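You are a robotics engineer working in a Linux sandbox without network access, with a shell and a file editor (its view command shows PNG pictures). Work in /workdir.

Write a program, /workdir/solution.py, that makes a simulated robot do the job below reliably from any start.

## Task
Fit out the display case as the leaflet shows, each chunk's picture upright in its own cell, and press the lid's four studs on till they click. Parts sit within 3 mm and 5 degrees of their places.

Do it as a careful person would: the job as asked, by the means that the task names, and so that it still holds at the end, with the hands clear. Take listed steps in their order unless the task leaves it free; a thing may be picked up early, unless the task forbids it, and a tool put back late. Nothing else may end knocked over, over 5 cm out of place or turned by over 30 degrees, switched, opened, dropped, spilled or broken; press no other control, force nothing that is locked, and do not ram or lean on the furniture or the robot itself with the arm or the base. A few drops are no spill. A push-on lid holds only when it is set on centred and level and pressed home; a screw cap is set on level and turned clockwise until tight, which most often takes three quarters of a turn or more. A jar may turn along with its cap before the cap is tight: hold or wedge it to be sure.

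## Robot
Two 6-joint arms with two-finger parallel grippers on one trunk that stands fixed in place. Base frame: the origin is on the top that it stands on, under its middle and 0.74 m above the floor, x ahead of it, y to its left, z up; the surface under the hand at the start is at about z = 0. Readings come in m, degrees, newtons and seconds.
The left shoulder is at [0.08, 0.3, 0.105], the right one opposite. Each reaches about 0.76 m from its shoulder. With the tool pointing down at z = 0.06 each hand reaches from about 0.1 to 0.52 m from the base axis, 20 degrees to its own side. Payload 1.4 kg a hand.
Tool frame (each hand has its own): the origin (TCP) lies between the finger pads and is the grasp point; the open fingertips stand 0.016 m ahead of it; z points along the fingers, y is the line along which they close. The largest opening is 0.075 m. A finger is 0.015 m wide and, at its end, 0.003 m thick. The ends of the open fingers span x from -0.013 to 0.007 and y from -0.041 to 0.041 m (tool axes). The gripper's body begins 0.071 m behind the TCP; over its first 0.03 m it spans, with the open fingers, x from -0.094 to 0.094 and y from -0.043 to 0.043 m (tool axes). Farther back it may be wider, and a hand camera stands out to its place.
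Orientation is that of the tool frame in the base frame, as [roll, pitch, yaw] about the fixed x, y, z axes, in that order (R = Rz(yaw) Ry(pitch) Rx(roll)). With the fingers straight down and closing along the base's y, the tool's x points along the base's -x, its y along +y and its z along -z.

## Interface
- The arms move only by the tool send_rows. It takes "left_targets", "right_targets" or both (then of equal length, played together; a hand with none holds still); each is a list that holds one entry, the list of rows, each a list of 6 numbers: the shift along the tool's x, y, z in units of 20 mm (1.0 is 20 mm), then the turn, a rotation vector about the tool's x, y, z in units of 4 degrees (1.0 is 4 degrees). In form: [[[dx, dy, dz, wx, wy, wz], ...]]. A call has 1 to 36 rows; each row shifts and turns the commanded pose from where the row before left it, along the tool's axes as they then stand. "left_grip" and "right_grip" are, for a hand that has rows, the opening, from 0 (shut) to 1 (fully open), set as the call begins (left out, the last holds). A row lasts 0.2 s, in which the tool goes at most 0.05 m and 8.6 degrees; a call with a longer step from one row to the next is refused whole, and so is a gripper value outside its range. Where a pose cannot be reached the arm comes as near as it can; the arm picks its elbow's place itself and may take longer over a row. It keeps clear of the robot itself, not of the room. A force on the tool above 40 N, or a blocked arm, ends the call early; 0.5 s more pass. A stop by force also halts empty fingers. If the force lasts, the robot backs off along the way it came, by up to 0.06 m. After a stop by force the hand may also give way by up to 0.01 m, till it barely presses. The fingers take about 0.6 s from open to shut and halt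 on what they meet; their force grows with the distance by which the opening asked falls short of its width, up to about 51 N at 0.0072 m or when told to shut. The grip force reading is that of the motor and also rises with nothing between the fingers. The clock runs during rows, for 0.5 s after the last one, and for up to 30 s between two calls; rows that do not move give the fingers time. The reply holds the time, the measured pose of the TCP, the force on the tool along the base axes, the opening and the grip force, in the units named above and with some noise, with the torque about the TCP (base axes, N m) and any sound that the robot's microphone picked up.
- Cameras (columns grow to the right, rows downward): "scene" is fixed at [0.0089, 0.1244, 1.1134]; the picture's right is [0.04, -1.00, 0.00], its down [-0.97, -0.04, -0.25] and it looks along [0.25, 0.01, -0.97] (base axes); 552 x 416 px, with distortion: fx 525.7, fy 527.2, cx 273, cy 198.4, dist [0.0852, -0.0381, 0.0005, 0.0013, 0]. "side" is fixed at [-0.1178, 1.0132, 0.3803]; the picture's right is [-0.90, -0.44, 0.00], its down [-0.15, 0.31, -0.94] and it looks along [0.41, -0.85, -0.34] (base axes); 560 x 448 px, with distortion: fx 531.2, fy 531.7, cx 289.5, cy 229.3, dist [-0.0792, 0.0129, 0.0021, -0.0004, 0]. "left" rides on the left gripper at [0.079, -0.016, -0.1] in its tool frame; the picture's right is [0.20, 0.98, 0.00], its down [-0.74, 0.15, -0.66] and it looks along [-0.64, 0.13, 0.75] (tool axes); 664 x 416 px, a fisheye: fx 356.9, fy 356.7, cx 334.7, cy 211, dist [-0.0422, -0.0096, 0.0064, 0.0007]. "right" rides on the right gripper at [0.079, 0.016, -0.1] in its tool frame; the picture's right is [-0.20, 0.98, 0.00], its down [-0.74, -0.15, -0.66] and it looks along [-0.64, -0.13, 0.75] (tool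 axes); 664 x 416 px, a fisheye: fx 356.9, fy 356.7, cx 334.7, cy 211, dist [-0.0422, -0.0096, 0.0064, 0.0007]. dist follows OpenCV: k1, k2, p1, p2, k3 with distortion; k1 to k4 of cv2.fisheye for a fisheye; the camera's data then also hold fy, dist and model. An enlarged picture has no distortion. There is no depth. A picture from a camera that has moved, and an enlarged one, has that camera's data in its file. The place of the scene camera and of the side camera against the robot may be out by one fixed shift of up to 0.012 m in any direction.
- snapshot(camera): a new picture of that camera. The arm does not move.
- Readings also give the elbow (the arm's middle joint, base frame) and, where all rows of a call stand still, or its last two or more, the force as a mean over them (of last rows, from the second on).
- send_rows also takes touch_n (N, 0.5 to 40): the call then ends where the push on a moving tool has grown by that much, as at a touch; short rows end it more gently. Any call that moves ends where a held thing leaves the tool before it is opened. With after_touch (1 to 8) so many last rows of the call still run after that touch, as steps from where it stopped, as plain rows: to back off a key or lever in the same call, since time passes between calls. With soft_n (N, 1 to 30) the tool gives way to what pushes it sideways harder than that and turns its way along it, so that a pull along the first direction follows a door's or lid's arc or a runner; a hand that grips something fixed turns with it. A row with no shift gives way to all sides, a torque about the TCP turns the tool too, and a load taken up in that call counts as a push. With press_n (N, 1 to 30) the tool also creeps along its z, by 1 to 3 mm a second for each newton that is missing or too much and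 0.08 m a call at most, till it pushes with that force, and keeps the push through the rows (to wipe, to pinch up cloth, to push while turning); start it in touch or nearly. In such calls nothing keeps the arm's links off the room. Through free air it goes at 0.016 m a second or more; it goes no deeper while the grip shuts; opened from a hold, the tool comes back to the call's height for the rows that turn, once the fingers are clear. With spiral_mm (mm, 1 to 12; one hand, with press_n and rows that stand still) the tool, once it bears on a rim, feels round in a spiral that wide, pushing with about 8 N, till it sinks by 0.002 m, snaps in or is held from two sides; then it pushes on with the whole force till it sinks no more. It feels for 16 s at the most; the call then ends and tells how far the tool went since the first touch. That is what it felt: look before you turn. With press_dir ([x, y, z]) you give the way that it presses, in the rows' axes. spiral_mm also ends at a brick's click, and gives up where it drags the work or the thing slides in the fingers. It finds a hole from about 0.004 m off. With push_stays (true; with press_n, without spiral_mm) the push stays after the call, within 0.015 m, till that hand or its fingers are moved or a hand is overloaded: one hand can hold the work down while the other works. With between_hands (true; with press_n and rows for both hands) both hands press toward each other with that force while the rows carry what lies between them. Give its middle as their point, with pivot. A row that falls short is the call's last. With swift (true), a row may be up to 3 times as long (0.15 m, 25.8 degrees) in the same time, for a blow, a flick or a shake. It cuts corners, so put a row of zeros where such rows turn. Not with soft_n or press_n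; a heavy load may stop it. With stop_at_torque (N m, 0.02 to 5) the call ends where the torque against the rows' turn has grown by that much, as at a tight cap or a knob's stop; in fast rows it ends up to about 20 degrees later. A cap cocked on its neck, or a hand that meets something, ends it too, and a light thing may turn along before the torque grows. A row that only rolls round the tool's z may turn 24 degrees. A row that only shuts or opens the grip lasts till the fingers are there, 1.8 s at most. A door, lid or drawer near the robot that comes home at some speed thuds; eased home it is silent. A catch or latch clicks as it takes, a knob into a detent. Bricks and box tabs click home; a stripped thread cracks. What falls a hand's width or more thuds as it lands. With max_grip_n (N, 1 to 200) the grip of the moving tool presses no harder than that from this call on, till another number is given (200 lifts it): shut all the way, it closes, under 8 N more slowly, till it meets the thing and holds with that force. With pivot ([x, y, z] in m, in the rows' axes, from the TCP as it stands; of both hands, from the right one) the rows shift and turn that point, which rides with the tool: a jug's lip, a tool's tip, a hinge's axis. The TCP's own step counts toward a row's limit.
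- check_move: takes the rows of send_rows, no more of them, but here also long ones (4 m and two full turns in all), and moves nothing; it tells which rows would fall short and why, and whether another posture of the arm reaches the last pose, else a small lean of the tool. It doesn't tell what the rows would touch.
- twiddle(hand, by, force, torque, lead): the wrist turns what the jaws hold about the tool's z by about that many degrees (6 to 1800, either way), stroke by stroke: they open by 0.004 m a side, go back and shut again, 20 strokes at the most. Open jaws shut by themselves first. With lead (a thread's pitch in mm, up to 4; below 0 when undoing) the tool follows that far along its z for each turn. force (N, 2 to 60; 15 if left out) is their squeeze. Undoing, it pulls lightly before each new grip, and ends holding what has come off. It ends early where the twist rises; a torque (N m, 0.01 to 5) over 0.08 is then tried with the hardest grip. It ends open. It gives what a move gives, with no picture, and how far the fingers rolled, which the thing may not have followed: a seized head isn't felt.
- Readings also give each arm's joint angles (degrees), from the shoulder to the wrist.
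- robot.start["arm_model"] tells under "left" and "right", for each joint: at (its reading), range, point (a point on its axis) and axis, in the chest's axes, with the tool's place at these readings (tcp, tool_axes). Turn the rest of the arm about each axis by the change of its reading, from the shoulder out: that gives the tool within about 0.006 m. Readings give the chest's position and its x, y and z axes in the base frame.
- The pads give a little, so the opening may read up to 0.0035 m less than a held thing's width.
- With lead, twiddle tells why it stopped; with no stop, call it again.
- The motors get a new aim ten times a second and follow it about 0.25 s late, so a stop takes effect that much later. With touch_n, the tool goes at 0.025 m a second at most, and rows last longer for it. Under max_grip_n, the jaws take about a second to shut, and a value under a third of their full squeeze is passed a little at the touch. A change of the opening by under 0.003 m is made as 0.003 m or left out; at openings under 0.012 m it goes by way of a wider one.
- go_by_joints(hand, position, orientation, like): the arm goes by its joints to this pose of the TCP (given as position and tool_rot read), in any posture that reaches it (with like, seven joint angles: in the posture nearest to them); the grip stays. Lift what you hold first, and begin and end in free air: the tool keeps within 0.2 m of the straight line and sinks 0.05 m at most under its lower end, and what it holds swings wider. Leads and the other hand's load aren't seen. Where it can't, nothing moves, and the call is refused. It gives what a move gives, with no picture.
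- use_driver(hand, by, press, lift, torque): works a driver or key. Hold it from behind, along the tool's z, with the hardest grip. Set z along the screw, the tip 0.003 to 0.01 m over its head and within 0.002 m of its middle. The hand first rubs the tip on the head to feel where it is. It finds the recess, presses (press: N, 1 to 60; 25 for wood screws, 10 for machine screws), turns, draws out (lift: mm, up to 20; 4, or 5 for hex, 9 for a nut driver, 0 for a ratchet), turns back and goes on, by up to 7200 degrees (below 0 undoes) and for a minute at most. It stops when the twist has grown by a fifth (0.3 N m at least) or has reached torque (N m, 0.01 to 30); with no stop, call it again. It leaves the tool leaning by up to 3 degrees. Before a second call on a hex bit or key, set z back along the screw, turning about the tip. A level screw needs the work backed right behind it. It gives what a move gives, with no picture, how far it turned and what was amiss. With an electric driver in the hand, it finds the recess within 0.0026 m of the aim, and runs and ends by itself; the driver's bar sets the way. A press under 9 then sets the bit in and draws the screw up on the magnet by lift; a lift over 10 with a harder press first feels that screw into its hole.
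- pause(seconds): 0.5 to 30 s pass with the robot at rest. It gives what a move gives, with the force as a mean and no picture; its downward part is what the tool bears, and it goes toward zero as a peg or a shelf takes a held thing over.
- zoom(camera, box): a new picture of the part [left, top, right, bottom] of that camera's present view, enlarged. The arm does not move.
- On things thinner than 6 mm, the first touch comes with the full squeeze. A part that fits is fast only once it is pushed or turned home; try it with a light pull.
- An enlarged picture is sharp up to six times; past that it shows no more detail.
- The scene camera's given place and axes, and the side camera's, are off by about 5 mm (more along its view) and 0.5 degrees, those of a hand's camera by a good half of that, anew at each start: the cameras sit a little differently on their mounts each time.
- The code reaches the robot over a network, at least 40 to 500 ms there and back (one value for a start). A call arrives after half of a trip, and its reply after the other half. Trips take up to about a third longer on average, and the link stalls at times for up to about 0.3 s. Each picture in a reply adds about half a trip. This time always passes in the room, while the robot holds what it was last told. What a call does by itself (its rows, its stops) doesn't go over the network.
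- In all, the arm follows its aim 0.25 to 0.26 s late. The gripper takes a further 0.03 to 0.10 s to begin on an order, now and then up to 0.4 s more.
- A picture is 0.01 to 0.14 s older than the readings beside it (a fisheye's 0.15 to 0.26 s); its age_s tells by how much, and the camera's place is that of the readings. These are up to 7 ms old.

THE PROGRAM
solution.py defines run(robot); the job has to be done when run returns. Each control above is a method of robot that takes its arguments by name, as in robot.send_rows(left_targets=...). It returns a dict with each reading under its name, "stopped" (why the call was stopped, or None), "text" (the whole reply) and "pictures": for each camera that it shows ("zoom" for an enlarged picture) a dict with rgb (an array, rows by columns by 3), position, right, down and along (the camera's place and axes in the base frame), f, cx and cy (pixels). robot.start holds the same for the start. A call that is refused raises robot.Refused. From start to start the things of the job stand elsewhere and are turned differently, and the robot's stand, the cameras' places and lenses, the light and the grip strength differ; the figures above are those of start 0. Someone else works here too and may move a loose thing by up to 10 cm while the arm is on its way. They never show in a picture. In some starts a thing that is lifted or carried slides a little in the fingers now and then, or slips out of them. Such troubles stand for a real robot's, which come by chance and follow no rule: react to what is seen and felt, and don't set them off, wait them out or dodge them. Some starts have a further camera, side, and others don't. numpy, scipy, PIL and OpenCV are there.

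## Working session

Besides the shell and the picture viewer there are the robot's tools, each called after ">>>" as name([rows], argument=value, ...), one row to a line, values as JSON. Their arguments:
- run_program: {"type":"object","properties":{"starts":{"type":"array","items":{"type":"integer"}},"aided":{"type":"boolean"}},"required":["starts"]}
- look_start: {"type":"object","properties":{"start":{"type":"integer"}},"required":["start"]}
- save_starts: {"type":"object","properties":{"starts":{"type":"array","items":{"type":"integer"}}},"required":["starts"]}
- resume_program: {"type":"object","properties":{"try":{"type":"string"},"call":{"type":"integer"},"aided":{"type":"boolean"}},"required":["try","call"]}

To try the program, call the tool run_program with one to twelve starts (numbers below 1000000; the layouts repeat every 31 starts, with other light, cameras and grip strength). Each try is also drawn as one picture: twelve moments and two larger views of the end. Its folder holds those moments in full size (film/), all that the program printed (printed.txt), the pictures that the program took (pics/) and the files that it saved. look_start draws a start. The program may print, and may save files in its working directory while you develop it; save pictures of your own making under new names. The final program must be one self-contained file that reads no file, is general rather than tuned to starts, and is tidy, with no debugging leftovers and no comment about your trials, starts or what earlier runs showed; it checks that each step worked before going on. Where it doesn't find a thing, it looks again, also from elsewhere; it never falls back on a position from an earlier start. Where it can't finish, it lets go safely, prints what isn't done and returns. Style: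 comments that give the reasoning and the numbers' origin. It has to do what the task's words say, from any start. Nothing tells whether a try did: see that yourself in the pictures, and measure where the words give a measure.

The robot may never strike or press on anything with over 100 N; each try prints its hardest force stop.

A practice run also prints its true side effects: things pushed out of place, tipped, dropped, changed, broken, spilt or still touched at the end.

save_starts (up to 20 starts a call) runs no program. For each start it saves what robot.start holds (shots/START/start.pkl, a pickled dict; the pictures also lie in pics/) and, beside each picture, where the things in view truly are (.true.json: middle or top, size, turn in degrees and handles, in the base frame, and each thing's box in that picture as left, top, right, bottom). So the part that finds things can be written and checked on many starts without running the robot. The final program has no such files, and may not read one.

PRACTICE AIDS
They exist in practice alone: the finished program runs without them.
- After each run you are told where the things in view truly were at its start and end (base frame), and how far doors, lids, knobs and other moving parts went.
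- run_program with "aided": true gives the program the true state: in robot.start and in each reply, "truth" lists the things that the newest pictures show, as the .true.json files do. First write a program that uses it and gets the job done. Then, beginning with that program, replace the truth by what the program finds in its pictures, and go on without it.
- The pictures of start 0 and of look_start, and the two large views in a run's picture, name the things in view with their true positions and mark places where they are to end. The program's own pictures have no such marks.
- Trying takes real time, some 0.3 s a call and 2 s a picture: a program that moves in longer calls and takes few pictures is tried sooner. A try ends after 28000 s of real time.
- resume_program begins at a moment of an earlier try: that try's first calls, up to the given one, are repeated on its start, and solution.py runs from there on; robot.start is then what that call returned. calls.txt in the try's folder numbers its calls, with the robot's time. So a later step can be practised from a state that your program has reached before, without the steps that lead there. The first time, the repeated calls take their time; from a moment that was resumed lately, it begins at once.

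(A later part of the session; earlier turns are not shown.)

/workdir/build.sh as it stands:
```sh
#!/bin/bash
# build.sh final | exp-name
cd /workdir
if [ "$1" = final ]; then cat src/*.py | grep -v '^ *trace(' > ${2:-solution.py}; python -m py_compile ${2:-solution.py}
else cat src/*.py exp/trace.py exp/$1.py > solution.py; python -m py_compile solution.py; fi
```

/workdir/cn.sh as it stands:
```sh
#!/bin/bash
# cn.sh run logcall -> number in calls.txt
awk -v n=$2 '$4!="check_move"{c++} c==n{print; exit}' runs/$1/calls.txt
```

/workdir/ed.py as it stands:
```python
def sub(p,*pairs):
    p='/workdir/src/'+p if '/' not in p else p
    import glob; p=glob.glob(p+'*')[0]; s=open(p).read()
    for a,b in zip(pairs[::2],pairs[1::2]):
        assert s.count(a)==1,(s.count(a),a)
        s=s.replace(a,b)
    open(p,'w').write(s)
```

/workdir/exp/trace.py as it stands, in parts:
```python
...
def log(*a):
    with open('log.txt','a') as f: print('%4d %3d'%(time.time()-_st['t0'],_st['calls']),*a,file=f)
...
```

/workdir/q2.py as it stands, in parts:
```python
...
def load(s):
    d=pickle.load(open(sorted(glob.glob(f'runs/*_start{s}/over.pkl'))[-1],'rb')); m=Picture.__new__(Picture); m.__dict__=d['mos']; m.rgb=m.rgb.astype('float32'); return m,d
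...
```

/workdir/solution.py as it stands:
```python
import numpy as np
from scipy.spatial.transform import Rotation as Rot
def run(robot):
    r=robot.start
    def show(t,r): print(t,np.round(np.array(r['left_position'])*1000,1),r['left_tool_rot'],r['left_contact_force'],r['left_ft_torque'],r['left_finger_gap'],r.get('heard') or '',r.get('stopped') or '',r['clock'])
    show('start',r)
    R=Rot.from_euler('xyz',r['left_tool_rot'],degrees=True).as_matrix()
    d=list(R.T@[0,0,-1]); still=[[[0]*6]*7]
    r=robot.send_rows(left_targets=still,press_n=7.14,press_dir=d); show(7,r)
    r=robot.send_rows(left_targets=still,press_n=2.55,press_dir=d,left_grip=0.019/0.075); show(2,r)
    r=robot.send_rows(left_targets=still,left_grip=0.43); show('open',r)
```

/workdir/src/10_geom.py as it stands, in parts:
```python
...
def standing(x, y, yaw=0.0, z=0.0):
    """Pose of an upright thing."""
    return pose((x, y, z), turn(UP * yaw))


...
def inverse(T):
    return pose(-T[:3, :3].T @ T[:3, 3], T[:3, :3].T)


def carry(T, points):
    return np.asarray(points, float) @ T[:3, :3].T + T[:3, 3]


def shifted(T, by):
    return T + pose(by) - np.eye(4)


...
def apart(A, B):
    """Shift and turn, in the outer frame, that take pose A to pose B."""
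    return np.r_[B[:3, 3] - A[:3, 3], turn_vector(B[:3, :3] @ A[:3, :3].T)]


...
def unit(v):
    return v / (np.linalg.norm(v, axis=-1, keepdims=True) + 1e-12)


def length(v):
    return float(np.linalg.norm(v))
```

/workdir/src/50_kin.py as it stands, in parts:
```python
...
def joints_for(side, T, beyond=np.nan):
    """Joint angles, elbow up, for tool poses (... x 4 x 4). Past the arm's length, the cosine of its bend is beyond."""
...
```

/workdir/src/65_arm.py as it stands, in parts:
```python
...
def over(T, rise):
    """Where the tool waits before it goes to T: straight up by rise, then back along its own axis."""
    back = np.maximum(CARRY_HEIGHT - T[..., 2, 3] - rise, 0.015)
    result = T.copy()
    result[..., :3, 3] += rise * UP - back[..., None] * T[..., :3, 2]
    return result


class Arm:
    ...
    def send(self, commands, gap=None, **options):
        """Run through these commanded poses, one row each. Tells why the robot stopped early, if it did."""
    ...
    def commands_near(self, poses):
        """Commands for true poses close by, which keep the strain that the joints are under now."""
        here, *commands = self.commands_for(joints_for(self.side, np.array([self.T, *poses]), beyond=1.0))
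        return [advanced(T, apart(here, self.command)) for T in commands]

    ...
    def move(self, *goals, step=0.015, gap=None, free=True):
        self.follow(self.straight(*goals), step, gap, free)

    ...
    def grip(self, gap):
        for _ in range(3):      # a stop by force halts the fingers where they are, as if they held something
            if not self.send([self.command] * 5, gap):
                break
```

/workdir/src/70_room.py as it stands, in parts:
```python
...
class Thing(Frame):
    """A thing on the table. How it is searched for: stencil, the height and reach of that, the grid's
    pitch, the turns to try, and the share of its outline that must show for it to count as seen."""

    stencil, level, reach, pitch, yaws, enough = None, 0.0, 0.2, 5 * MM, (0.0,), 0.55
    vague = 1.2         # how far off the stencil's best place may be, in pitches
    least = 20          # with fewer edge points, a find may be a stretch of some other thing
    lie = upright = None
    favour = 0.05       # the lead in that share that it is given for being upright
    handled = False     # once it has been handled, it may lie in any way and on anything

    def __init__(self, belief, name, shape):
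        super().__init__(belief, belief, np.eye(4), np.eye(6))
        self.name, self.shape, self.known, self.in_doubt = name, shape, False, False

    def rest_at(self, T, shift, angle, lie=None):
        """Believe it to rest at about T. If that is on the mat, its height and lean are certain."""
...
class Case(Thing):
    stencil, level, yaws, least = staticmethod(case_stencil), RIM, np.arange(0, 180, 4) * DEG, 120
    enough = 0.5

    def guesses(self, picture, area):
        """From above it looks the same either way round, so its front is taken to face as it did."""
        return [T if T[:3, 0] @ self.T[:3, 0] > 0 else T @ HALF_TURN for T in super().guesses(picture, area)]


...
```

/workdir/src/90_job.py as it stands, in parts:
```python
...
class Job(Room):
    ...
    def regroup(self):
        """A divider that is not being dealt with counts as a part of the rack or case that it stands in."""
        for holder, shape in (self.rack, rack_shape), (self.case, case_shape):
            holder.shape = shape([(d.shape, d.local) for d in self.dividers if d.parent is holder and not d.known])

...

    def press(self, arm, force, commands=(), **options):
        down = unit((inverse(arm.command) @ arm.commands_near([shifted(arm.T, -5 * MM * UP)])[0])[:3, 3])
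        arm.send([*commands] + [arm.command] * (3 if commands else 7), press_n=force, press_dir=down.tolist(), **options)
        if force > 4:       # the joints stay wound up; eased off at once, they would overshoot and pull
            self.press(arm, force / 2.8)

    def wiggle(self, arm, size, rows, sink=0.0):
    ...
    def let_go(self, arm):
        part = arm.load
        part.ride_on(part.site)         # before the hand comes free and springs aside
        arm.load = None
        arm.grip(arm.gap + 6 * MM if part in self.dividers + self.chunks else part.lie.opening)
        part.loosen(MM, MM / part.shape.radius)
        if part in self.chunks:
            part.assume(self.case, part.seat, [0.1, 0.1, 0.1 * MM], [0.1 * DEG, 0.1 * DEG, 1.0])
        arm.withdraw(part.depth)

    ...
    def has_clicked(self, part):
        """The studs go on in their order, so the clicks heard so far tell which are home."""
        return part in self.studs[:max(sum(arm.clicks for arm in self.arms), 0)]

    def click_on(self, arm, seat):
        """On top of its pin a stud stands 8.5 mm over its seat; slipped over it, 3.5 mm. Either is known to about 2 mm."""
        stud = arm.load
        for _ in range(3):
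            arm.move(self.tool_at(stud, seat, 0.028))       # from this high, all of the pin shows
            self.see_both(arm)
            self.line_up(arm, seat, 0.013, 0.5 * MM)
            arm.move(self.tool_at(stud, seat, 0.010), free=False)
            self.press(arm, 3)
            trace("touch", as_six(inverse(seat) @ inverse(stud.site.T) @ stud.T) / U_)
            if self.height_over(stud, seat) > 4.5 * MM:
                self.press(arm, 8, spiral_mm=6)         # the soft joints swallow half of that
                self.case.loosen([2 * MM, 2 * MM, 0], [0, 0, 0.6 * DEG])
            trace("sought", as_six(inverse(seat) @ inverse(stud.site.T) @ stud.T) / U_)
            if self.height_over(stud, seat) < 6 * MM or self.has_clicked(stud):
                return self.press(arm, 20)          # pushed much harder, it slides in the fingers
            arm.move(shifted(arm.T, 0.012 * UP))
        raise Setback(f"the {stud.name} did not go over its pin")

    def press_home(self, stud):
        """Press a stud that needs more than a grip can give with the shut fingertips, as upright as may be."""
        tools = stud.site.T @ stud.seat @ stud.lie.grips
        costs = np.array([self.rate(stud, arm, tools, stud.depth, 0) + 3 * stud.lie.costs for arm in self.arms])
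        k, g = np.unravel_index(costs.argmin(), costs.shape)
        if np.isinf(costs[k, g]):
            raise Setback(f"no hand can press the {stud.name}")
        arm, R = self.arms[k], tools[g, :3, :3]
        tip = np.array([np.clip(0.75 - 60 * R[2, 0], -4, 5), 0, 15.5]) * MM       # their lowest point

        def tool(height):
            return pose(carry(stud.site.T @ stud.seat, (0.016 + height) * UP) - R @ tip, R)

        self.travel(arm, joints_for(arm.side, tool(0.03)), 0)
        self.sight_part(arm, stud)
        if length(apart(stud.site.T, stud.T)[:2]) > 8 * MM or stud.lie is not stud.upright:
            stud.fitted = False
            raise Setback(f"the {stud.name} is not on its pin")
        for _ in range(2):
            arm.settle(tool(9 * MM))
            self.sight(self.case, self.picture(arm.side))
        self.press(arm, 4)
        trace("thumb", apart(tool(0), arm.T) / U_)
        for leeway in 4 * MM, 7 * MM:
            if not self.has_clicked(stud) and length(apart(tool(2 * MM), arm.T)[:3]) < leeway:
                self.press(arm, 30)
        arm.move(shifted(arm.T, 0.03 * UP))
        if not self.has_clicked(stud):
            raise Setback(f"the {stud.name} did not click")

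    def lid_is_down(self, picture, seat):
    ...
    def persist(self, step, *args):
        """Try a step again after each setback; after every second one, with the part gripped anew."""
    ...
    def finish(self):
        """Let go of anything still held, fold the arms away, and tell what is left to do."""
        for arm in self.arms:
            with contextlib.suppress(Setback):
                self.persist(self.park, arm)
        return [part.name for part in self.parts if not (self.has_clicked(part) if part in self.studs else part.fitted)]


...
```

```bash
cd /workdir && cp -r src src_bak39 && python3 - <<'E'
from ed import sub
sub('70','''    least = 20          # with fewer edge points, a find may be a stretch of some other thing
''','''    least = 20          # with fewer edge points, a find may be a stretch of some other thing
    leeway = 0.0        # how much less of its outline will do where it is expected
''','''    enough = 0.5

    def guesses(self, picture, area):
        """From above it looks the same either way round, so its front is taken to face as it did."""
        return [T if T[:3, 0] @ self.T[:3, 0] > 0 else T @ HALF_TURN for T in super().guesses(picture, area)]
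''','''    enough, leeway = 0.5, 0.15      # glare on the lid may wash out all but its outer edges

    def guesses(self, picture, area):
        """From above it looks the same either way round, so its front is taken to face as it did."""
        return [T if T[:3, 0] @ self.T[:3, 0] > 0 else T @ HALF_TURN for T in super().guesses(picture, area)]

    def homes(self):
        return [self.T] * self.known

    def could_be(self, picture, T, share, others):
        """With its dividers in, it fits fairly well one cell further along, too; a move takes better proof than that."""
        return not self.known or share > 0.75 or length(apart(self.T, T)[:2]) < 0.03
''')
sub('90','''    def press(self, arm, force, commands=(), **options):
        down = unit((inverse(arm.command) @ arm.commands_near([shifted(arm.T, -5 * MM * UP)])[0])[:3, 3])
        arm.send([*commands] + [arm.command] * (3 if commands else 7), press_n=force, press_dir=down.tolist(), **options)
        if force > 4:       # the joints stay wound up; eased off at once, they would overshoot and pull
            self.press(arm, force / 2.8)
''','''    def press(self, arm, force, commands=(), left=4, **options):
        """Push straight down with this force, then ease off until no more than so many newtons are left."""
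        down = unit((inverse(arm.command) @ arm.commands_near([shifted(arm.T, -5 * MM * UP)])[0])[:3, 3])
        arm.send([*commands] + [arm.command] * (3 if commands else 7), press_n=force, press_dir=down.tolist(), **options)
        if force > left:        # the joints stay wound up; eased off at once, they would overshoot and pull
            self.press(arm, force / 2.8, left=left)
''','''        arm.load = None
        arm.grip(arm.gap + 6 * MM if''','''        arm.load = None
        if part in self.studs:          # still gripped once the push is off, it would let the strained wrist tip the light case
            self.press(arm, 2.5, gap=arm.gap + 4 * MM)
        arm.grip(arm.gap + 6 * MM if''','''                self.press(arm, 8, spiral_mm=6)         # the soft joints swallow half of that
''','''                self.press(arm, 8, left=8, spiral_mm=6)         # the soft joints swallow half of that width
''','''                return self.press(arm, 20)          # pushed much harder, it slides in the fingers
            arm.move''','''                return self.press(arm, 20, left=8)          # pushed much harder, it slides in the fingers
            self.press(arm, 2.5)
            arm.move''','''        arm.move(shifted(arm.T, 0.03 * UP))
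        if not self.has_clicked(stud):
            raise''','''        arm.move(shifted(arm.T, 0.03 * UP))
        if not self.has_clicked(stud):
            arm.shunned.append(joints_for(arm.side, tools[g]))
            raise''')
E
cat > exp/e14.py <<'E'
import traceback,json
def restore(job,path,clicks):
    D=pickle.load(open(path,'rb')); M=job.belief.members
    for m,s in zip(M,D['S']):
        for k,v in s.items():
            if k in('parent','load'): v=None if v is None else job.belief if v<0 else M[v]
            if k=='lie_name': m.lie=getattr(m,v); m.shape=m.lie.shape
            else: setattr(m,k,v)
    job.belief.cov,job.mat,job.front_known=D['cov'],D['mat'],True
    job.arms[0].clicks,job.arms[1].clicks=clicks,0
    job.regroup()
def run(robot):
    try:
        P=json.load(open('/workdir/resume.json')); now=robot.start
        first=pickle.load(open('/workdir/runs/%s/over.pkl'%P['run'],'rb'))['start']
        now['pictures']=first['pictures']
        job=Job(robot); restore(job,'/workdir/runs/%s/state%d.pkl'%(P['run'],P['state']),P['clicks'])
        for part in job.parts[:P['done']]: part.fitted=True
        for part in job.parts: job.persist(job.install,part)
        log(job.finish()); log('DONE')
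    except Exception: log(traceback.format_exc())
E
grep -n "LEFT\|SETBACK" runs/039_start88/log.txt | cat -n | grep "stud 2"; ./cn.sh 039_start88 439; sed -n 17,20p exp/trace.py | cut -c1-150; grep -n "dump(" exp/trace.py | cut -c1-50
```

```text
    17	748:1309 439 LEFT stud 2 [-0.4 -0.4  0.7  0.3  1.5 -0.5] max 0.9 TRUE [-0.   0.8  9.5] yaw -54 tilt 0
449 1024.9 s snapshot
    elif kind=='setback':
        dump(a[1])
        import traceback; log('SETBACK#%d'%_st['dumps'],a[0],'@',' '.join(f.name for f in traceback.extract_tb(__import__('sys').exc_info()[2])[1:]))
    elif kind=='left':
16:        pickle.dump({'start':job.robot.start,'q
18:        dump(a[1])
34:            with open('meas.pkl','ab') as f: pi
50:        with open('fits.pkl','ab') as f: pickle
52:def dump(job):
58:    pickle.dump({'S':S,'cov':job.belief.cov,'ma
```

```bash
cd /workdir && sed -i 's/commands=(), left=4/commands=(), keep=4/; s/if force > left:  /if force > keep:  /; s/left=left)/keep=keep)/; s/, left=8/, keep=8/; s/then ease off until no more than so many newtons are left/then ease off until it is no more than keep/' src/90_job.py && grep -n "keep" src/90_job.py; sed -n 20,24p exp/trace.py | cut -c1-220; echo '{"run":"039_start88","state":17,"clicks":2,"done":15}' > resume.json; python3 -c "
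import pickle
for k in (16,17,18):
    D=pickle.load(open('runs/039_start88/state%d.pkl'%k,'rb')); print(k,sum(bool(s.get('fitted')) for s in D['S']),D['S'][0]['reading'][:3,3])"; ./build.sh e14
```

```text
170:        return passing + np.minimum(seating.min(1, keepdims=True)[::-1], DETOUR)        # the other hand then fits it
460:    def press(self, arm, force, commands=(), keep=4, **options):
461:        """Push straight down with this force, then ease off until it is no more than keep."""
464:        if force > keep:        # the joints stay wound up; eased off at once, they would overshoot and pull
465:            self.press(arm, force / 2.8, keep=keep)
577:                self.press(arm, 8, keep=8, spiral_mm=6)         # the soft joints swallow half of that width
581:                return self.press(arm, 20, keep=8)          # pushed much harder, it slides in the fingers
    elif kind=='left':
        job,part,seat=a; t=''
        c=tr('disp'); key=part.name[:5] if part not in job.studs+[job.lid] else 'press' if part in job.studs else 'clear'
        key='red' if key.startswith('red') else key
        if c and tr(key):
16 16 [0.3716 0.0753 0.0946]
17 16 [0.371  0.0749 0.0958]
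18 16 [0.3714 0.0746 0.0942]
```

```bash
cd /workdir && ./build.sh e5 && cat > endchk.py <<'E'
# appended to e5: logs the true end state in the case's frame
E
rm endchk.py; cat > exp/e5.py <<'E'
import traceback
_run=run
def verdict(robot):
    T=robot.snapshot(camera='scene').get('truth') or []
    c=[t for t in T if t['name'].startswith('disp')]
    if not c: return log('END no case in view')
    C=standing(*c[0]['centre'][:2],c[0]['yaw']*DEG); out=[]
    for k,col in enumerate(CHUNKS):
        for t in T:
            if t['name'].startswith(col):
                d=carry(inverse(C),np.array(t['centre']))[:2]-[(k%4-1.5)*CELL_PITCH,(0.5-k//4)*ROW_PITCH]
                out.append('%s %.1f/%d'%(col[:2],length(d)/MM,(t['yaw']-c[0]['yaw']+180)%360-180))
    log('END',*out)
def run(robot):
    try: _run(robot); verdict(robot); log('DONE')
    except Exception: log(traceback.format_exc())
E
./build.sh e5
```

```text
(no output)
```

>>> run_program(starts=[88,93,97,98,99,100,101,102,103,104,105,106], aided=true)

```text
start 88: the program ran to its end; ended at 1285 s after 555 calls; force stops 0; side effects: none; picture: runs/043_start88/film.png
truly, at the start (base frame, m): display case middle [0.301, 0.147, 0.024], turned -1.0 degrees; long divider middle [0.384, 0.382, 0.019], turned -113.0 degrees; short divider middle [0.295, 0.419, 0.019], turned -113.0 degrees; short divider middle [0.325, 0.407, 0.019], turned -113.0 degrees; short divider middle [0.354, 0.395, 0.019], turned -113.0 degrees; red painted chunk middle [0.307, -0.077, 0.01], turned -103.0 degrees; yellow painted chunk middle [0.221, -0.145, 0.01], turned -152.0 degrees; blue painted chunk middle [0.347, -0.229, 0.01], turned -176.0 degrees; pink painted chunk middle [0.299, 0.001,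 0.01], turned -156.0 degrees; green painted chunk middle [0.171, -0.251, 0.01], turned 22.0 degrees; black painted chunk middle [0.29, -0.259, 0.01], turned 164.0 degrees; orange painted chunk middle [0.236, -0.036, 0.01], turned 98.0 degrees; purple painted chunk middle [0.152, -0.048, 0.01], turned 132.0 degrees; clear lid middle [0.546, -0.068, 0.012], turned 11.0 degrees; press stud middle [0.264, 0.561, 0.008], turned -77.0 degrees; press stud middle [0.28, 0.297, 0.008], turned 129.0 degrees
truly, at the end (base frame, m): display case middle [0.303, 0.147, 0.024], turned -1.0 degrees; long divider middle [0.303, 0.147, 0.022], turned 179.0 degrees; short divider middle [0.37, 0.146, 0.022], turned 89.0 degrees; short divider middle [0.235, 0.149, 0.022], turned 89.0 degrees; short divider middle [0.303, 0.147, 0.022], turned 89.0 degrees; red painted chunk middle [0.201, 0.18, 0.018], turned -2.0 degrees; yellow painted chunk middle [0.269, 0.18, 0.018], turned -1.0 degrees; blue painted chunk middle [0.337, 0.177, 0.018], turned -1.0 degrees; pink painted chunk middle [0.405, 0.177, 0.018], turned -1.0 degrees; green painted chunk middle [0.2, 0.118, 0.018], turned -2.0 degrees; black painted chunk middle [0.267, 0.117, 0.018], turned -2.0 degrees; orange painted chunk middle [0.336, 0.115, 0.018], turned -1.0 degrees; purple painted chunk middle [0.402, 0.115, 0.018], turned -1.0 degrees; clear lid middle [0.303, 0.147, 0.048], turned -1.0 degrees; press stud middle [0.44, 0.078, 0.048], turned -128.0 degrees; press stud middle [0.165, 0.215, 0.048], turned 111.0 degrees
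The display case is fitted out and its studs have clicked.

start 93: the program ran to its end; ended at 1815 s after 783 calls; force stops 0; side effects: none; picture: runs/043_start93/film.png
truly, at the start (base frame, m): display case middle [0.363, 0.103, 0.024], turned -176.0 degrees; long divider middle [0.249, 0.432, 0.019], turned -110.0 degrees; short divider middle [0.159, 0.465, 0.019], turned -110.0 degrees; short divider middle [0.189, 0.454, 0.019], turned -110.0 degrees; short divider middle [0.219, 0.443, 0.019], turned -110.0 degrees; red painted chunk middle [0.191, 0.226, 0.01], turned -88.0 degrees; yellow painted chunk middle [0.093, 0.0, 0.01], turned 175.0 degrees; blue painted chunk middle [0.348, -0.129, 0.01], turned 149.0 degrees; pink painted chunk middle [0.434, 0.325, 0.01], turned 30.0 degrees; green painted chunk middle [0.15, -0.174, 0.01], turned 97.0 degrees; black painted chunk middle [0.329, -0.037, 0.01], turned 19.0 degrees; orange painted chunk middle [0.321, -0.21, 0.01], turned -28.0 degrees; purple painted chunk middle [0.228, -0.159, 0.01], turned 4.0 degrees; clear lid middle [0.559, -0.132, 0.012], turned -2.0 degrees; press stud middle [0.098, 0.561, 0.008], turned 155.0 degrees; press stud middle [0.407, 0.451, 0.008], turned -112.0 degrees
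truly, at the end (base frame, m): display case middle [0.363, 0.104, 0.024], turned -176.0 degrees; long divider middle [0.364, 0.104, 0.022], turned -176.0 degrees; short divider middle [0.295, 0.1, 0.022], turned 93.0 degrees; short divider middle [0.431, 0.108, 0.022], turned 94.0 degrees; short divider middle [0.363, 0.104, 0.022], turned 94.0 degrees; red painted chunk middle [0.467, 0.08, 0.018], turned -177.0 degrees; yellow painted chunk middle [0.398, 0.075, 0.018], turned -176.0 degrees; blue painted chunk middle [0.331, 0.07, 0.018], turned -176.0 degrees; pink painted chunk middle [0.264, 0.067, 0.018], turned -176.0 degrees; green painted chunk middle [0.463, 0.141, 0.018], turned -176.0 degrees; black painted chunk middle [0.395, 0.137, 0.018], turned -177.0 degrees; orange painted chunk middle [0.327, 0.132, 0.018], turned -176.0 degrees; purple painted chunk middle [0.259, 0.13, 0.018], turned -176.0 degrees; clear lid middle [0.363, 0.104, 0.048], turned 3.0 degrees; press stud middle [0.506, 0.048, 0.048], turned 146.0 degrees; press stud middle [0.22, 0.16, 0.048], turned 26.0 degrees
The display case is fitted out and its studs have clicked.

start 97: the program ran to its end; ended at 1102 s after 593 calls; force stops 1, the hardest at 40 N; side effects: none; picture: runs/043_start97/film.png
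truly, at the start (base frame, m): display case middle [0.281, 0.072, 0.024], turned 0.0 degrees; long divider middle [0.338, 0.357, 0.019], turned -90.0 degrees; short divider middle [0.242, 0.357, 0.019], turned -90.0 degrees; short divider middle [0.274, 0.357, 0.019], turned -90.0 degrees; short divider middle [0.306, 0.357, 0.019], turned -90.0 degrees; red painted chunk middle [0.181, -0.285, 0.01], turned 78.0 degrees; yellow painted chunk middle [0.294, -0.105, 0.01], turned -62.0 degrees; blue painted chunk middle [0.178, -0.457, 0.01], turned 153.0 degrees; pink painted chunk middle [0.304, -0.382, 0.01], turned 127.0 degrees; green painted chunk middle [0.352, -0.516, 0.01], turned 100.0 degrees; black painted chunk middle [0.283, -0.169, 0.01], turned -16.0 degrees; orange painted chunk middle [0.277, -0.536, 0.01], turned 30.0 degrees; purple painted chunk middle [0.174, -0.165, 0.01], turned -126.0 degrees; clear lid middle [0.559, -0.336, 0.012], turned 129.0 degrees; press stud middle [0.304, 0.182, 0.008], turned -127.0 degrees; press stud middle [0.446, 0.234, 0.008], turned 18.0 degrees
truly, at the end (base frame, m): display case middle [0.281, 0.072, 0.024], turned 0.0 degrees; long divider middle [0.281, 0.073, 0.022], turned 0.0 degrees; short divider middle [0.349, 0.073, 0.022], turned -90.0 degrees; short divider middle [0.213, 0.073, 0.022], turned -90.0 degrees; short divider middle [0.281, 0.073, 0.022], turned -90.0 degrees; red painted chunk middle [0.179, 0.105, 0.018], turned 0.0 degrees; yellow painted chunk middle [0.247, 0.103, 0.018], turned 0.0 degrees; blue painted chunk middle [0.313, 0.103, 0.018], turned 1.0 degrees; pink painted chunk middle [0.382, 0.104, 0.018], turned 0.0 degrees; green painted chunk middle [0.18, 0.041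, 0.018], turned 0.0 degrees; black painted chunk middle [0.246, 0.042, 0.018], turned 1.0 degrees; orange painted chunk middle [0.316, 0.041, 0.018], turned -1.0 degrees; purple painted chunk middle [0.382, 0.041, 0.018], turned 0.0 degrees; clear lid middle [0.28, 0.072, 0.048], turned -180.0 degrees; press stud middle [0.142, 0.007, 0.048], turned -96.0 degrees; press stud middle [0.42, 0.138, 0.048], turned 4.0 degrees
The display case is fitted out and its studs have clicked.

start 98: the program ran to its end; ended at 1076 s after 567 calls; force stops 0; side effects: none; picture: runs/043_start98/film.png
truly, at the start (base frame, m): display case middle [0.342, 0.188, 0.024], turned -88.0 degrees; long divider middle [0.322, 0.544, 0.019], turned -91.0 degrees; short divider middle [0.226, 0.545, 0.019], turned -91.0 degrees; short divider middle [0.258, 0.545, 0.019], turned -91.0 degrees; short divider middle [0.29, 0.544, 0.019], turned -91.0 degrees; red painted chunk middle [0.326, -0.333, 0.01], turned -21.0 degrees; yellow painted chunk middle [0.218, 0.158, 0.01], turned -108.0 degrees; blue painted chunk middle [0.232, -0.264, 0.01], turned 55.0 degrees; pink painted chunk middle [0.486, 0.115, 0.01], turned 65.0 degrees; green painted chunk middle [0.221, -0.134, 0.01], turned 19.0 degrees; black painted chunk middle [0.129, 0.025, 0.01], turned -56.0 degrees; orange painted chunk middle [0.186, -0.188, 0.01], turned 5.0 degrees; purple painted chunk middle [0.143, 0.145, 0.01], turned 35.0 degrees; clear lid middle [0.554, -0.128, 0.012], turned 145.0 degrees; press stud middle [0.403, 0.579, 0.008], turned -13.0 degrees; press stud middle [0.449, 0.211, 0.008], turned -87.0 degrees
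truly, at the end (base frame, m): display case middle [0.344, 0.187, 0.024], turned -88.0 degrees; long divider middle [0.344, 0.187, 0.022], turned -88.0 degrees; short divider middle [0.346, 0.119, 0.022], turned -178.0 degrees; short divider middle [0.341, 0.255, 0.022], turned -178.0 degrees; short divider middle [0.344, 0.187, 0.022], turned -178.0 degrees; red painted chunk middle [0.371, 0.29, 0.018], turned -89.0 degrees; yellow painted chunk middle [0.374, 0.221, 0.018], turned -88.0 degrees; blue painted chunk middle [0.376, 0.154, 0.018], turned -88.0 degrees; pink painted chunk middle [0.378, 0.086, 0.018], turned -88.0 degrees; green painted chunk middle [0.309, 0.288, 0.018], turned -89.0 degrees; black painted chunk middle [0.311, 0.221, 0.018], turned -88.0 degrees; orange painted chunk middle [0.312, 0.153, 0.018], turned -88.0 degrees; purple painted chunk middle [0.316, 0.085, 0.018], turned -88.0 degrees; clear lid middle [0.344, 0.186, 0.048], turned -88.0 degrees; press stud middle [0.413, 0.05, 0.048], turned -83.0 degrees; press stud middle [0.274, 0.324, 0.048], turned 126.0 degrees
The display case is fitted out and its studs have clicked.

start 99: the program ran to its end; ended at 1123 s after 556 calls; force stops 0; side effects: none; picture: runs/043_start99/film.png
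truly, at the start (base frame, m): display case middle [0.24, 0.172, 0.024], turned -79.0 degrees; long divider middle [0.246, 0.568, 0.019], turned -86.0 degrees; short divider middle [0.151, 0.561, 0.019], turned -86.0 degrees; short divider middle [0.182, 0.563, 0.019], turned -86.0 degrees; short divider middle [0.214, 0.565, 0.019], turned -86.0 degrees; red painted chunk middle [0.383, 0.125, 0.01], turned -144.0 degrees; yellow painted chunk middle [0.279, -0.261, 0.01], turned 84.0 degrees; blue painted chunk middle [0.262, -0.089, 0.01], turned -117.0 degrees; pink painted chunk middle [0.113, -0.167, 0.01], turned 172.0 degrees; green painted chunk middle [0.182, -0.077, 0.01], turned 175.0 degrees; black painted chunk middle [0.276, -0.167, 0.01], turned -37.0 degrees; orange painted chunk middle [0.187, -0.156, 0.01], turned -32.0 degrees; purple painted chunk middle [0.013, 0.087, 0.01], turned -63.0 degrees; clear lid middle [0.477, -0.178, 0.012], turned -58.0 degrees; press stud middle [0.007, 0.364, 0.008], turned -113.0 degrees; press stud middle [0.403, 0.49, 0.008], turned 106.0 degrees
truly, at the end (base frame, m): display case middle [0.244, 0.174, 0.024], turned -81.0 degrees; long divider middle [0.244, 0.175, 0.022], turned 99.0 degrees; short divider middle [0.255, 0.107, 0.022], turned -171.0 degrees; short divider middle [0.232, 0.242, 0.022], turned -171.0 degrees; short divider middle [0.243, 0.174, 0.022], turned -171.0 degrees; red painted chunk middle [0.254, 0.28, 0.018], turned -80.0 degrees; yellow painted chunk middle [0.267, 0.213, 0.018], turned -80.0 degrees; blue painted chunk middle [0.278, 0.145, 0.018], turned -81.0 degrees; pink painted chunk middle [0.288, 0.08, 0.018], turned -81.0 degrees; green painted chunk middle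 [0.193, 0.269, 0.018], turned -79.0 degrees; black painted chunk middle [0.207, 0.205, 0.018], turned -81.0 degrees; orange painted chunk middle [0.217, 0.136, 0.018], turned -80.0 degrees; purple painted chunk middle [0.229, 0.069, 0.018], turned -80.0 degrees; clear lid middle [0.243, 0.175, 0.048], turned -81.0 degrees; press stud middle [0.202, 0.027, 0.048], turned -8.0 degrees; press stud middle [0.33, 0.048, 0.048], turned 27.0 degrees
The display case is fitted out and its studs have clicked.

start 100: the program ran to its end; ended at 1192 s after 538 calls; force stops 0; side effects: none; picture: runs/043_start100/film.png
truly, at the start (base frame, m): display case middle [0.348, 0.169, 0.024], turned -94.0 degrees; long divider middle [0.221, 0.484, 0.019], turned -100.0 degrees; short divider middle [0.126, 0.5, 0.019], turned -100.0 degrees; short divider middle [0.158, 0.495, 0.019], turned -100.0 degrees; short divider middle [0.189, 0.489, 0.019], turned -100.0 degrees; red painted chunk middle [0.311, -0.186, 0.01], turned -4.0 degrees; yellow painted chunk middle [0.132, -0.041, 0.01], turned -69.0 degrees; blue painted chunk middle [0.206, -0.11, 0.01], turned 154.0 degrees; pink painted chunk middle [0.372, -0.208, 0.01], turned -61.0 degrees; green painted chunk middle [0.481, 0.054, 0.01], turned -34.0 degrees; black painted chunk middle [0.482, 0.216, 0.01], turned -120.0 degrees; orange painted chunk middle [0.364, -0.064, 0.01], turned 119.0 degrees; purple painted chunk middle [0.229, -0.036, 0.01], turned -69.0 degrees; clear lid middle [0.581, -0.163, 0.012], turned 65.0 degrees; press stud middle [0.44, 0.464, 0.008], turned 92.0 degrees; press stud middle [0.428, 0.381, 0.008], turned 123.0 degrees
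truly, at the end (base frame, m): display case middle [0.348, 0.17, 0.024], turned -94.0 degrees; long divider middle [0.347, 0.17, 0.022], turned -94.0 degrees; short divider middle [0.342, 0.102, 0.022], turned 176.0 degrees; short divider middle [0.352, 0.238, 0.022], turned 176.0 degrees; short divider middle [0.347, 0.17, 0.022], turned 176.0 degrees; red painted chunk middle [0.386, 0.27, 0.018], turned -95.0 degrees; yellow painted chunk middle [0.38, 0.201, 0.018], turned -94.0 degrees; blue painted chunk middle [0.376, 0.134, 0.018], turned -94.0 degrees; pink painted chunk middle [0.372, 0.067, 0.018], turned -94.0 degrees; green painted chunk middle [0.325, 0.273, 0.018], turned -94.0 degrees; black painted chunk middle [0.319, 0.206, 0.018], turned -95.0 degrees; orange painted chunk middle [0.314, 0.137, 0.018], turned -94.0 degrees; purple painted chunk middle [0.308, 0.071, 0.018], turned -94.0 degrees; clear lid middle [0.348, 0.17, 0.048], turned 86.0 degrees; press stud middle [0.402, 0.026, 0.048], turned 29.0 degrees; press stud middle [0.293, 0.313, 0.048], turned 29.0 degrees
The display case is fitted out and its studs have clicked.

start 101: the program ran to its end; ended at 1082 s after 511 calls; force stops 0; side effects: none; picture: runs/043_start101/film.png
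truly, at the start (base frame, m): display case middle [0.338, 0.201, 0.024], turned -90.0 degrees; long divider middle [0.334, 0.554, 0.019], turned -70.0 degrees; short divider middle [0.244, 0.521, 0.019], turned -70.0 degrees; short divider middle [0.274, 0.532, 0.019], turned -70.0 degrees; short divider middle [0.304, 0.543, 0.019], turned -70.0 degrees; red painted chunk middle [0.278, -0.027, 0.01], turned -176.0 degrees; yellow painted chunk middle [0.182, -0.066, 0.01], turned -63.0 degrees; blue painted chunk middle [0.202, -0.229, 0.01], turned -69.0 degrees; pink painted chunk middle [0.485, 0.194, 0.01], turned -31.0 degrees; green painted chunk middle [0.09, -0.126, 0.01], turned -171.0 degrees; black painted chunk middle [0.131, 0.022, 0.01], turned 58.0 degrees; orange painted chunk middle [0.258, -0.176, 0.01], turned -7.0 degrees; purple painted chunk middle [0.452, 0.114, 0.01], turned 70.0 degrees; clear lid middle [0.505, -0.2, 0.012], turned 51.0 degrees; press stud middle [0.495, 0.47, 0.008], turned 134.0 degrees; press stud middle [0.17, 0.471, 0.008], turned 130.0 degrees
truly, at the end (base frame, m): display case middle [0.337, 0.201, 0.024], turned -90.0 degrees; long divider middle [0.337, 0.201, 0.022], turned -90.0 degrees; short divider middle [0.337, 0.133, 0.022], turned -180.0 degrees; short divider middle [0.337, 0.269, 0.022], turned -180.0 degrees; short divider middle [0.337, 0.201, 0.022], turned 180.0 degrees; red painted chunk middle [0.367, 0.303, 0.018], turned -90.0 degrees; yellow painted chunk middle [0.367, 0.235, 0.018], turned -90.0 degrees; blue painted chunk middle [0.368, 0.167, 0.018], turned -90.0 degrees; pink painted chunk middle [0.37, 0.1, 0.018], turned -90.0 degrees; green painted chunk middle [0.306, 0.303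, 0.018], turned -90.0 degrees; black painted chunk middle [0.306, 0.235, 0.018], turned -90.0 degrees; orange painted chunk middle [0.306, 0.168, 0.018], turned -89.0 degrees; purple painted chunk middle [0.306, 0.098, 0.018], turned -90.0 degrees; clear lid middle [0.337, 0.201, 0.048], turned 90.0 degrees; press stud middle [0.402, 0.34, 0.048], turned 92.0 degrees; press stud middle [0.402, 0.062, 0.048], turned 49.0 degrees
The display case is fitted out and its studs have clicked.

start 102: the program ran to its end; ended at 988 s after 511 calls; force stops 0; side effects: none; picture: runs/043_start102/film.png
truly, at the start (base frame, m): display case middle [0.352, 0.199, 0.024], turned -83.0 degrees; long divider middle [0.346, 0.532, 0.019], turned -78.0 degrees; short divider middle [0.253, 0.512, 0.019], turned -78.0 degrees; short divider middle [0.284, 0.519, 0.019], turned -78.0 degrees; short divider middle [0.315, 0.525, 0.019], turned -78.0 degrees; red painted chunk middle [0.387, -0.015, 0.01], turned -121.0 degrees; yellow painted chunk middle [0.18, 0.19, 0.01], turned -90.0 degrees; blue painted chunk middle [0.26, 0.002, 0.01], turned -40.0 degrees; pink painted chunk middle [0.238, -0.177, 0.01], turned -151.0 degrees; green painted chunk middle [0.094, -0.17, 0.01], turned -129.0 degrees; black painted chunk middle [0.132, 0.127, 0.01], turned -24.0 degrees; orange painted chunk middle [0.114, -0.024, 0.01], turned -92.0 degrees; purple painted chunk middle [0.276, -0.061, 0.01], turned 107.0 degrees; clear lid middle [0.539, -0.143, 0.012], turned -73.0 degrees; press stud middle [0.437, 0.456, 0.008], turned 0.0 degrees; press stud middle [0.255, 0.386, 0.008], turned -151.0 degrees
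truly, at the end (base frame, m): display case middle [0.351, 0.2, 0.024], turned -84.0 degrees; long divider middle [0.351, 0.2, 0.022], turned -83.0 degrees; short divider middle [0.359, 0.132, 0.022], turned -173.0 degrees; short divider middle [0.343, 0.267, 0.022], turned -173.0 degrees; short divider middle [0.351, 0.2, 0.022], turned -174.0 degrees; red painted chunk middle [0.371, 0.305, 0.018], turned -85.0 degrees; yellow painted chunk middle [0.379, 0.238, 0.018], turned -84.0 degrees; blue painted chunk middle [0.385, 0.168, 0.018], turned -83.0 degrees; pink painted chunk middle [0.393, 0.103, 0.018], turned -83.0 degrees; green painted chunk middle [0.307, 0.297, 0.018], turned -84.0 degrees; black painted chunk middle [0.317, 0.23, 0.018], turned -84.0 degrees; orange painted chunk middle [0.324, 0.163, 0.018], turned -83.0 degrees; purple painted chunk middle [0.332, 0.095, 0.018], turned -83.0 degrees; clear lid middle [0.35, 0.201, 0.048], turned 96.0 degrees; press stud middle [0.431, 0.069, 0.048], turned -34.0 degrees; press stud middle [0.271, 0.331, 0.048], turned 125.0 degrees
The display case is fitted out and its studs have clicked.

start 103: the program ran to its end; ended at 1276 s after 527 calls; force stops 0; side effects: case lid is still touched; picture: runs/043_start103/film.png
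truly, at the start (base frame, m): display case middle [0.338, 0.161, 0.024], turned -93.0 degrees; long divider middle [0.328, 0.471, 0.019], turned -93.0 degrees; short divider middle [0.232, 0.477, 0.019], turned -93.0 degrees; short divider middle [0.264, 0.475, 0.019], turned -93.0 degrees; short divider middle [0.296, 0.473, 0.019], turned -93.0 degrees; red painted chunk middle [0.473, 0.069, 0.01], turned -49.0 degrees; yellow painted chunk middle [0.184, 0.235, 0.01], turned 14.0 degrees; blue painted chunk middle [0.409, -0.384, 0.01], turned -171.0 degrees; pink painted chunk middle [0.146, 0.007, 0.01], turned 156.0 degrees; green painted chunk middle [0.287, -0.026, 0.01], turned -91.0 degrees; black painted chunk middle [0.457, 0.167, 0.01], turned 95.0 degrees; orange painted chunk middle [0.257, -0.161, 0.01], turned 19.0 degrees; purple painted chunk middle [0.248, -0.293, 0.01], turned 61.0 degrees; clear lid middle [0.546, -0.193, 0.012], turned 45.0 degrees; press stud middle [0.23, 0.283, 0.008], turned 69.0 degrees; press stud middle [0.433, 0.37, 0.008], turned -120.0 degrees
truly, at the end (base frame, m): display case middle [0.338, 0.162, 0.024], turned -93.0 degrees; long divider middle [0.338, 0.162, 0.022], turned -93.0 degrees; short divider middle [0.335, 0.094, 0.022], turned 177.0 degrees; short divider middle [0.341, 0.23, 0.022], turned 177.0 degrees; short divider middle [0.338, 0.162, 0.022], turned 177.0 degrees; red painted chunk middle [0.373, 0.263, 0.018], turned -93.0 degrees; yellow painted chunk middle [0.372, 0.195, 0.018], turned -93.0 degrees; blue painted chunk middle [0.368, 0.127, 0.018], turned -93.0 degrees; pink painted chunk middle [0.363, 0.058, 0.018], turned -92.0 degrees; green painted chunk middle [0.311, 0.265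, 0.018], turned -93.0 degrees; black painted chunk middle [0.309, 0.198, 0.018], turned -93.0 degrees; orange painted chunk middle [0.306, 0.131, 0.018], turned -92.0 degrees; purple painted chunk middle [0.302, 0.061, 0.018], turned -92.0 degrees; clear lid middle [0.301, -0.352, 0.146], turned 16.0 degrees; press stud middle [0.23, 0.283, 0.008], turned 69.0 degrees; press stud middle [0.433, 0.37, 0.008], turned -120.0 degrees
Giving up: no room to fold the left arm.
Not fitted: lid, stud 1, stud 2, stud 3, stud 4

start 104: the program ran to its end; ended at 1034 s after 528 calls; force stops 0; side effects: none; picture: runs/043_start104/film.png
truly, at the start (base frame, m): display case middle [0.231, 0.161, 0.024], turned -94.0 degrees; long divider middle [0.328, 0.48, 0.019], turned -73.0 degrees; short divider middle [0.237, 0.451, 0.019], turned -73.0 degrees; short divider middle [0.267, 0.461, 0.019], turned -73.0 degrees; short divider middle [0.298, 0.47, 0.019], turned -73.0 degrees; red painted chunk middle [0.321, -0.113, 0.01], turned 106.0 degrees; yellow painted chunk middle [0.283, -0.21, 0.01], turned -178.0 degrees; blue painted chunk middle [0.418, -0.315, 0.01], turned 100.0 degrees; pink painted chunk middle [0.368, 0.205, 0.01], turned 147.0 degrees; green painted chunk middle [0.382, -0.025, 0.01], turned 170.0 degrees; black painted chunk middle [0.224, -0.25, 0.01], turned -29.0 degrees; orange painted chunk middle [0.218, -0.148, 0.01], turned -3.0 degrees; purple painted chunk middle [0.293, -0.42, 0.01], turned -152.0 degrees; clear lid middle [0.538, -0.172, 0.012], turned 168.0 degrees; press stud middle [0.404, 0.326, 0.008], turned 115.0 degrees; press stud middle [0.528, 0.539, 0.008], turned 84.0 degrees
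truly, at the end (base frame, m): display case middle [0.234, 0.162, 0.024], turned -95.0 degrees; long divider middle [0.234, 0.162, 0.022], turned -95.0 degrees; short divider middle [0.228, 0.094, 0.022], turned -5.0 degrees; short divider middle [0.24, 0.23, 0.022], turned -6.0 degrees; short divider middle [0.234, 0.162, 0.022], turned -5.0 degrees; red painted chunk middle [0.273, 0.251, 0.018], turned -95.0 degrees; yellow painted chunk middle [0.268, 0.185, 0.018], turned -96.0 degrees; blue painted chunk middle [0.261, 0.119, 0.018], turned -94.0 degrees; pink painted chunk middle [0.254, 0.053, 0.018], turned -92.0 degrees; green painted chunk middle [0.211, 0.257, 0.018], turned -95.0 degrees; black painted chunk middle [0.206, 0.189, 0.018], turned -94.0 degrees; orange painted chunk middle [0.2, 0.123, 0.018], turned -97.0 degrees; purple painted chunk middle [0.195, 0.056, 0.018], turned -92.0 degrees; clear lid middle [0.233, 0.163, 0.048], turned -95.0 degrees; press stud middle [0.286, 0.018, 0.048], turned -120.0 degrees; press stud middle [0.312, 0.294, 0.048], turned -13.0 degrees
The display case is fitted out and its studs have clicked.

start 105: the program ran to its end; ended at 1027 s after 561 calls; force stops 0; side effects: none; picture: runs/043_start105/film.png
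truly, at the start (base frame, m): display case middle [0.367, 0.193, 0.024], turned -76.0 degrees; long divider middle [0.227, 0.39, 0.019], turned -95.0 degrees; short divider middle [0.131, 0.398, 0.019], turned -95.0 degrees; short divider middle [0.163, 0.395, 0.019], turned -95.0 degrees; short divider middle [0.195, 0.392, 0.019], turned -95.0 degrees; red painted chunk middle [0.129, 0.079, 0.01], turned -90.0 degrees; yellow painted chunk middle [0.135, 0.146, 0.01], turned 35.0 degrees; blue painted chunk middle [0.31, -0.043, 0.01], turned 79.0 degrees; pink painted chunk middle [0.139, 0.251, 0.01], turned -70.0 degrees; green painted chunk middle [0.214, -0.148, 0.01], turned -29.0 degrees; black painted chunk middle [0.308, -0.214, 0.01], turned -22.0 degrees; orange painted chunk middle [0.241, -0.017, 0.01], turned 83.0 degrees; purple painted chunk middle [0.186, -0.063, 0.01], turned 57.0 degrees; clear lid middle [0.622, -0.146, 0.012], turned -100.0 degrees; press stud middle [0.397, 0.658, 0.008], turned -110.0 degrees; press stud middle [0.43, 0.434, 0.008], turned 120.0 degrees
truly, at the end (base frame, m): display case middle [0.367, 0.194, 0.024], turned -76.0 degrees; long divider middle [0.367, 0.194, 0.022], turned -76.0 degrees; short divider middle [0.383, 0.128, 0.022], turned -166.0 degrees; short divider middle [0.351, 0.26, 0.022], turned -166.0 degrees; short divider middle [0.367, 0.194, 0.022], turned -166.0 degrees; red painted chunk middle [0.373, 0.301, 0.018], turned -76.0 degrees; yellow painted chunk middle [0.389, 0.235, 0.018], turned -76.0 degrees; blue painted chunk middle [0.404, 0.168, 0.018], turned -76.0 degrees; pink painted chunk middle [0.421, 0.103, 0.018], turned -76.0 degrees; green painted chunk middle [0.312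, 0.287, 0.018], turned -76.0 degrees; black painted chunk middle [0.329, 0.22, 0.018], turned -76.0 degrees; orange painted chunk middle [0.345, 0.154, 0.018], turned -76.0 degrees; purple painted chunk middle [0.361, 0.087, 0.018], turned -76.0 degrees; clear lid middle [0.368, 0.194, 0.048], turned -76.0 degrees; press stud middle [0.271, 0.314, 0.048], turned 128.0 degrees; press stud middle [0.463, 0.074, 0.048], turned -128.0 degrees
The display case is fitted out and its studs have clicked.

start 106: the program ran to its end; ended at 1351 s after 588 calls; force stops 0; side effects: none; picture: runs/043_start106/film.png
truly, at the start (base frame, m): display case middle [0.343, 0.207, 0.024], turned -88.0 degrees; long divider middle [0.369, 0.514, 0.019], turned -101.0 degrees; short divider middle [0.275, 0.532, 0.019], turned -101.0 degrees; short divider middle [0.306, 0.526, 0.019], turned -101.0 degrees; short divider middle [0.337, 0.52, 0.019], turned -101.0 degrees; red painted chunk middle [0.151, -0.252, 0.01], turned -113.0 degrees; yellow painted chunk middle [0.221, 0.032, 0.01], turned -150.0 degrees; blue painted chunk middle [0.401, -0.007, 0.01], turned 36.0 degrees; pink painted chunk middle [0.323, -0.002, 0.01], turned -105.0 degrees; green painted chunk middle [0.302, -0.293, 0.01], turned 9.0 degrees; black painted chunk middle [0.455, 0.058, 0.01], turned -8.0 degrees; orange painted chunk middle [0.219, -0.197, 0.01], turned 34.0 degrees; purple painted chunk middle [0.16, 0.217, 0.01], turned 88.0 degrees; clear lid middle [0.485, -0.135, 0.012], turned -3.0 degrees; press stud middle [0.486, 0.375, 0.008], turned 109.0 degrees; press stud middle [0.452, 0.282, 0.008], turned 49.0 degrees
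truly, at the end (base frame, m): display case middle [0.343, 0.208, 0.024], turned -88.0 degrees; long divider middle [0.343, 0.208, 0.022], turned -88.0 degrees; short divider middle [0.345, 0.14, 0.022], turned -178.0 degrees; short divider middle [0.341, 0.276, 0.022], turned -178.0 degrees; short divider middle [0.343, 0.208, 0.022], turned -178.0 degrees; red painted chunk middle [0.372, 0.31, 0.018], turned -89.0 degrees; yellow painted chunk middle [0.373, 0.243, 0.018], turned -88.0 degrees; blue painted chunk middle [0.374, 0.174, 0.018], turned -88.0 degrees; pink painted chunk middle [0.377, 0.107, 0.018], turned -88.0 degrees; green painted chunk middle [0.309, 0.309, 0.018], turned -89.0 degrees; black painted chunk middle [0.311, 0.242, 0.018], turned -89.0 degrees; orange painted chunk middle [0.312, 0.171, 0.018], turned -89.0 degrees; purple painted chunk middle [0.313, 0.105, 0.018], turned -88.0 degrees; clear lid middle [0.343, 0.209, 0.048], turned 92.0 degrees; press stud middle [0.404, 0.349, 0.048], turned 110.0 degrees; press stud middle [0.412, 0.071, 0.048], turned -145.0 degrees
The display case is fitted out and its studs have clicked.
```

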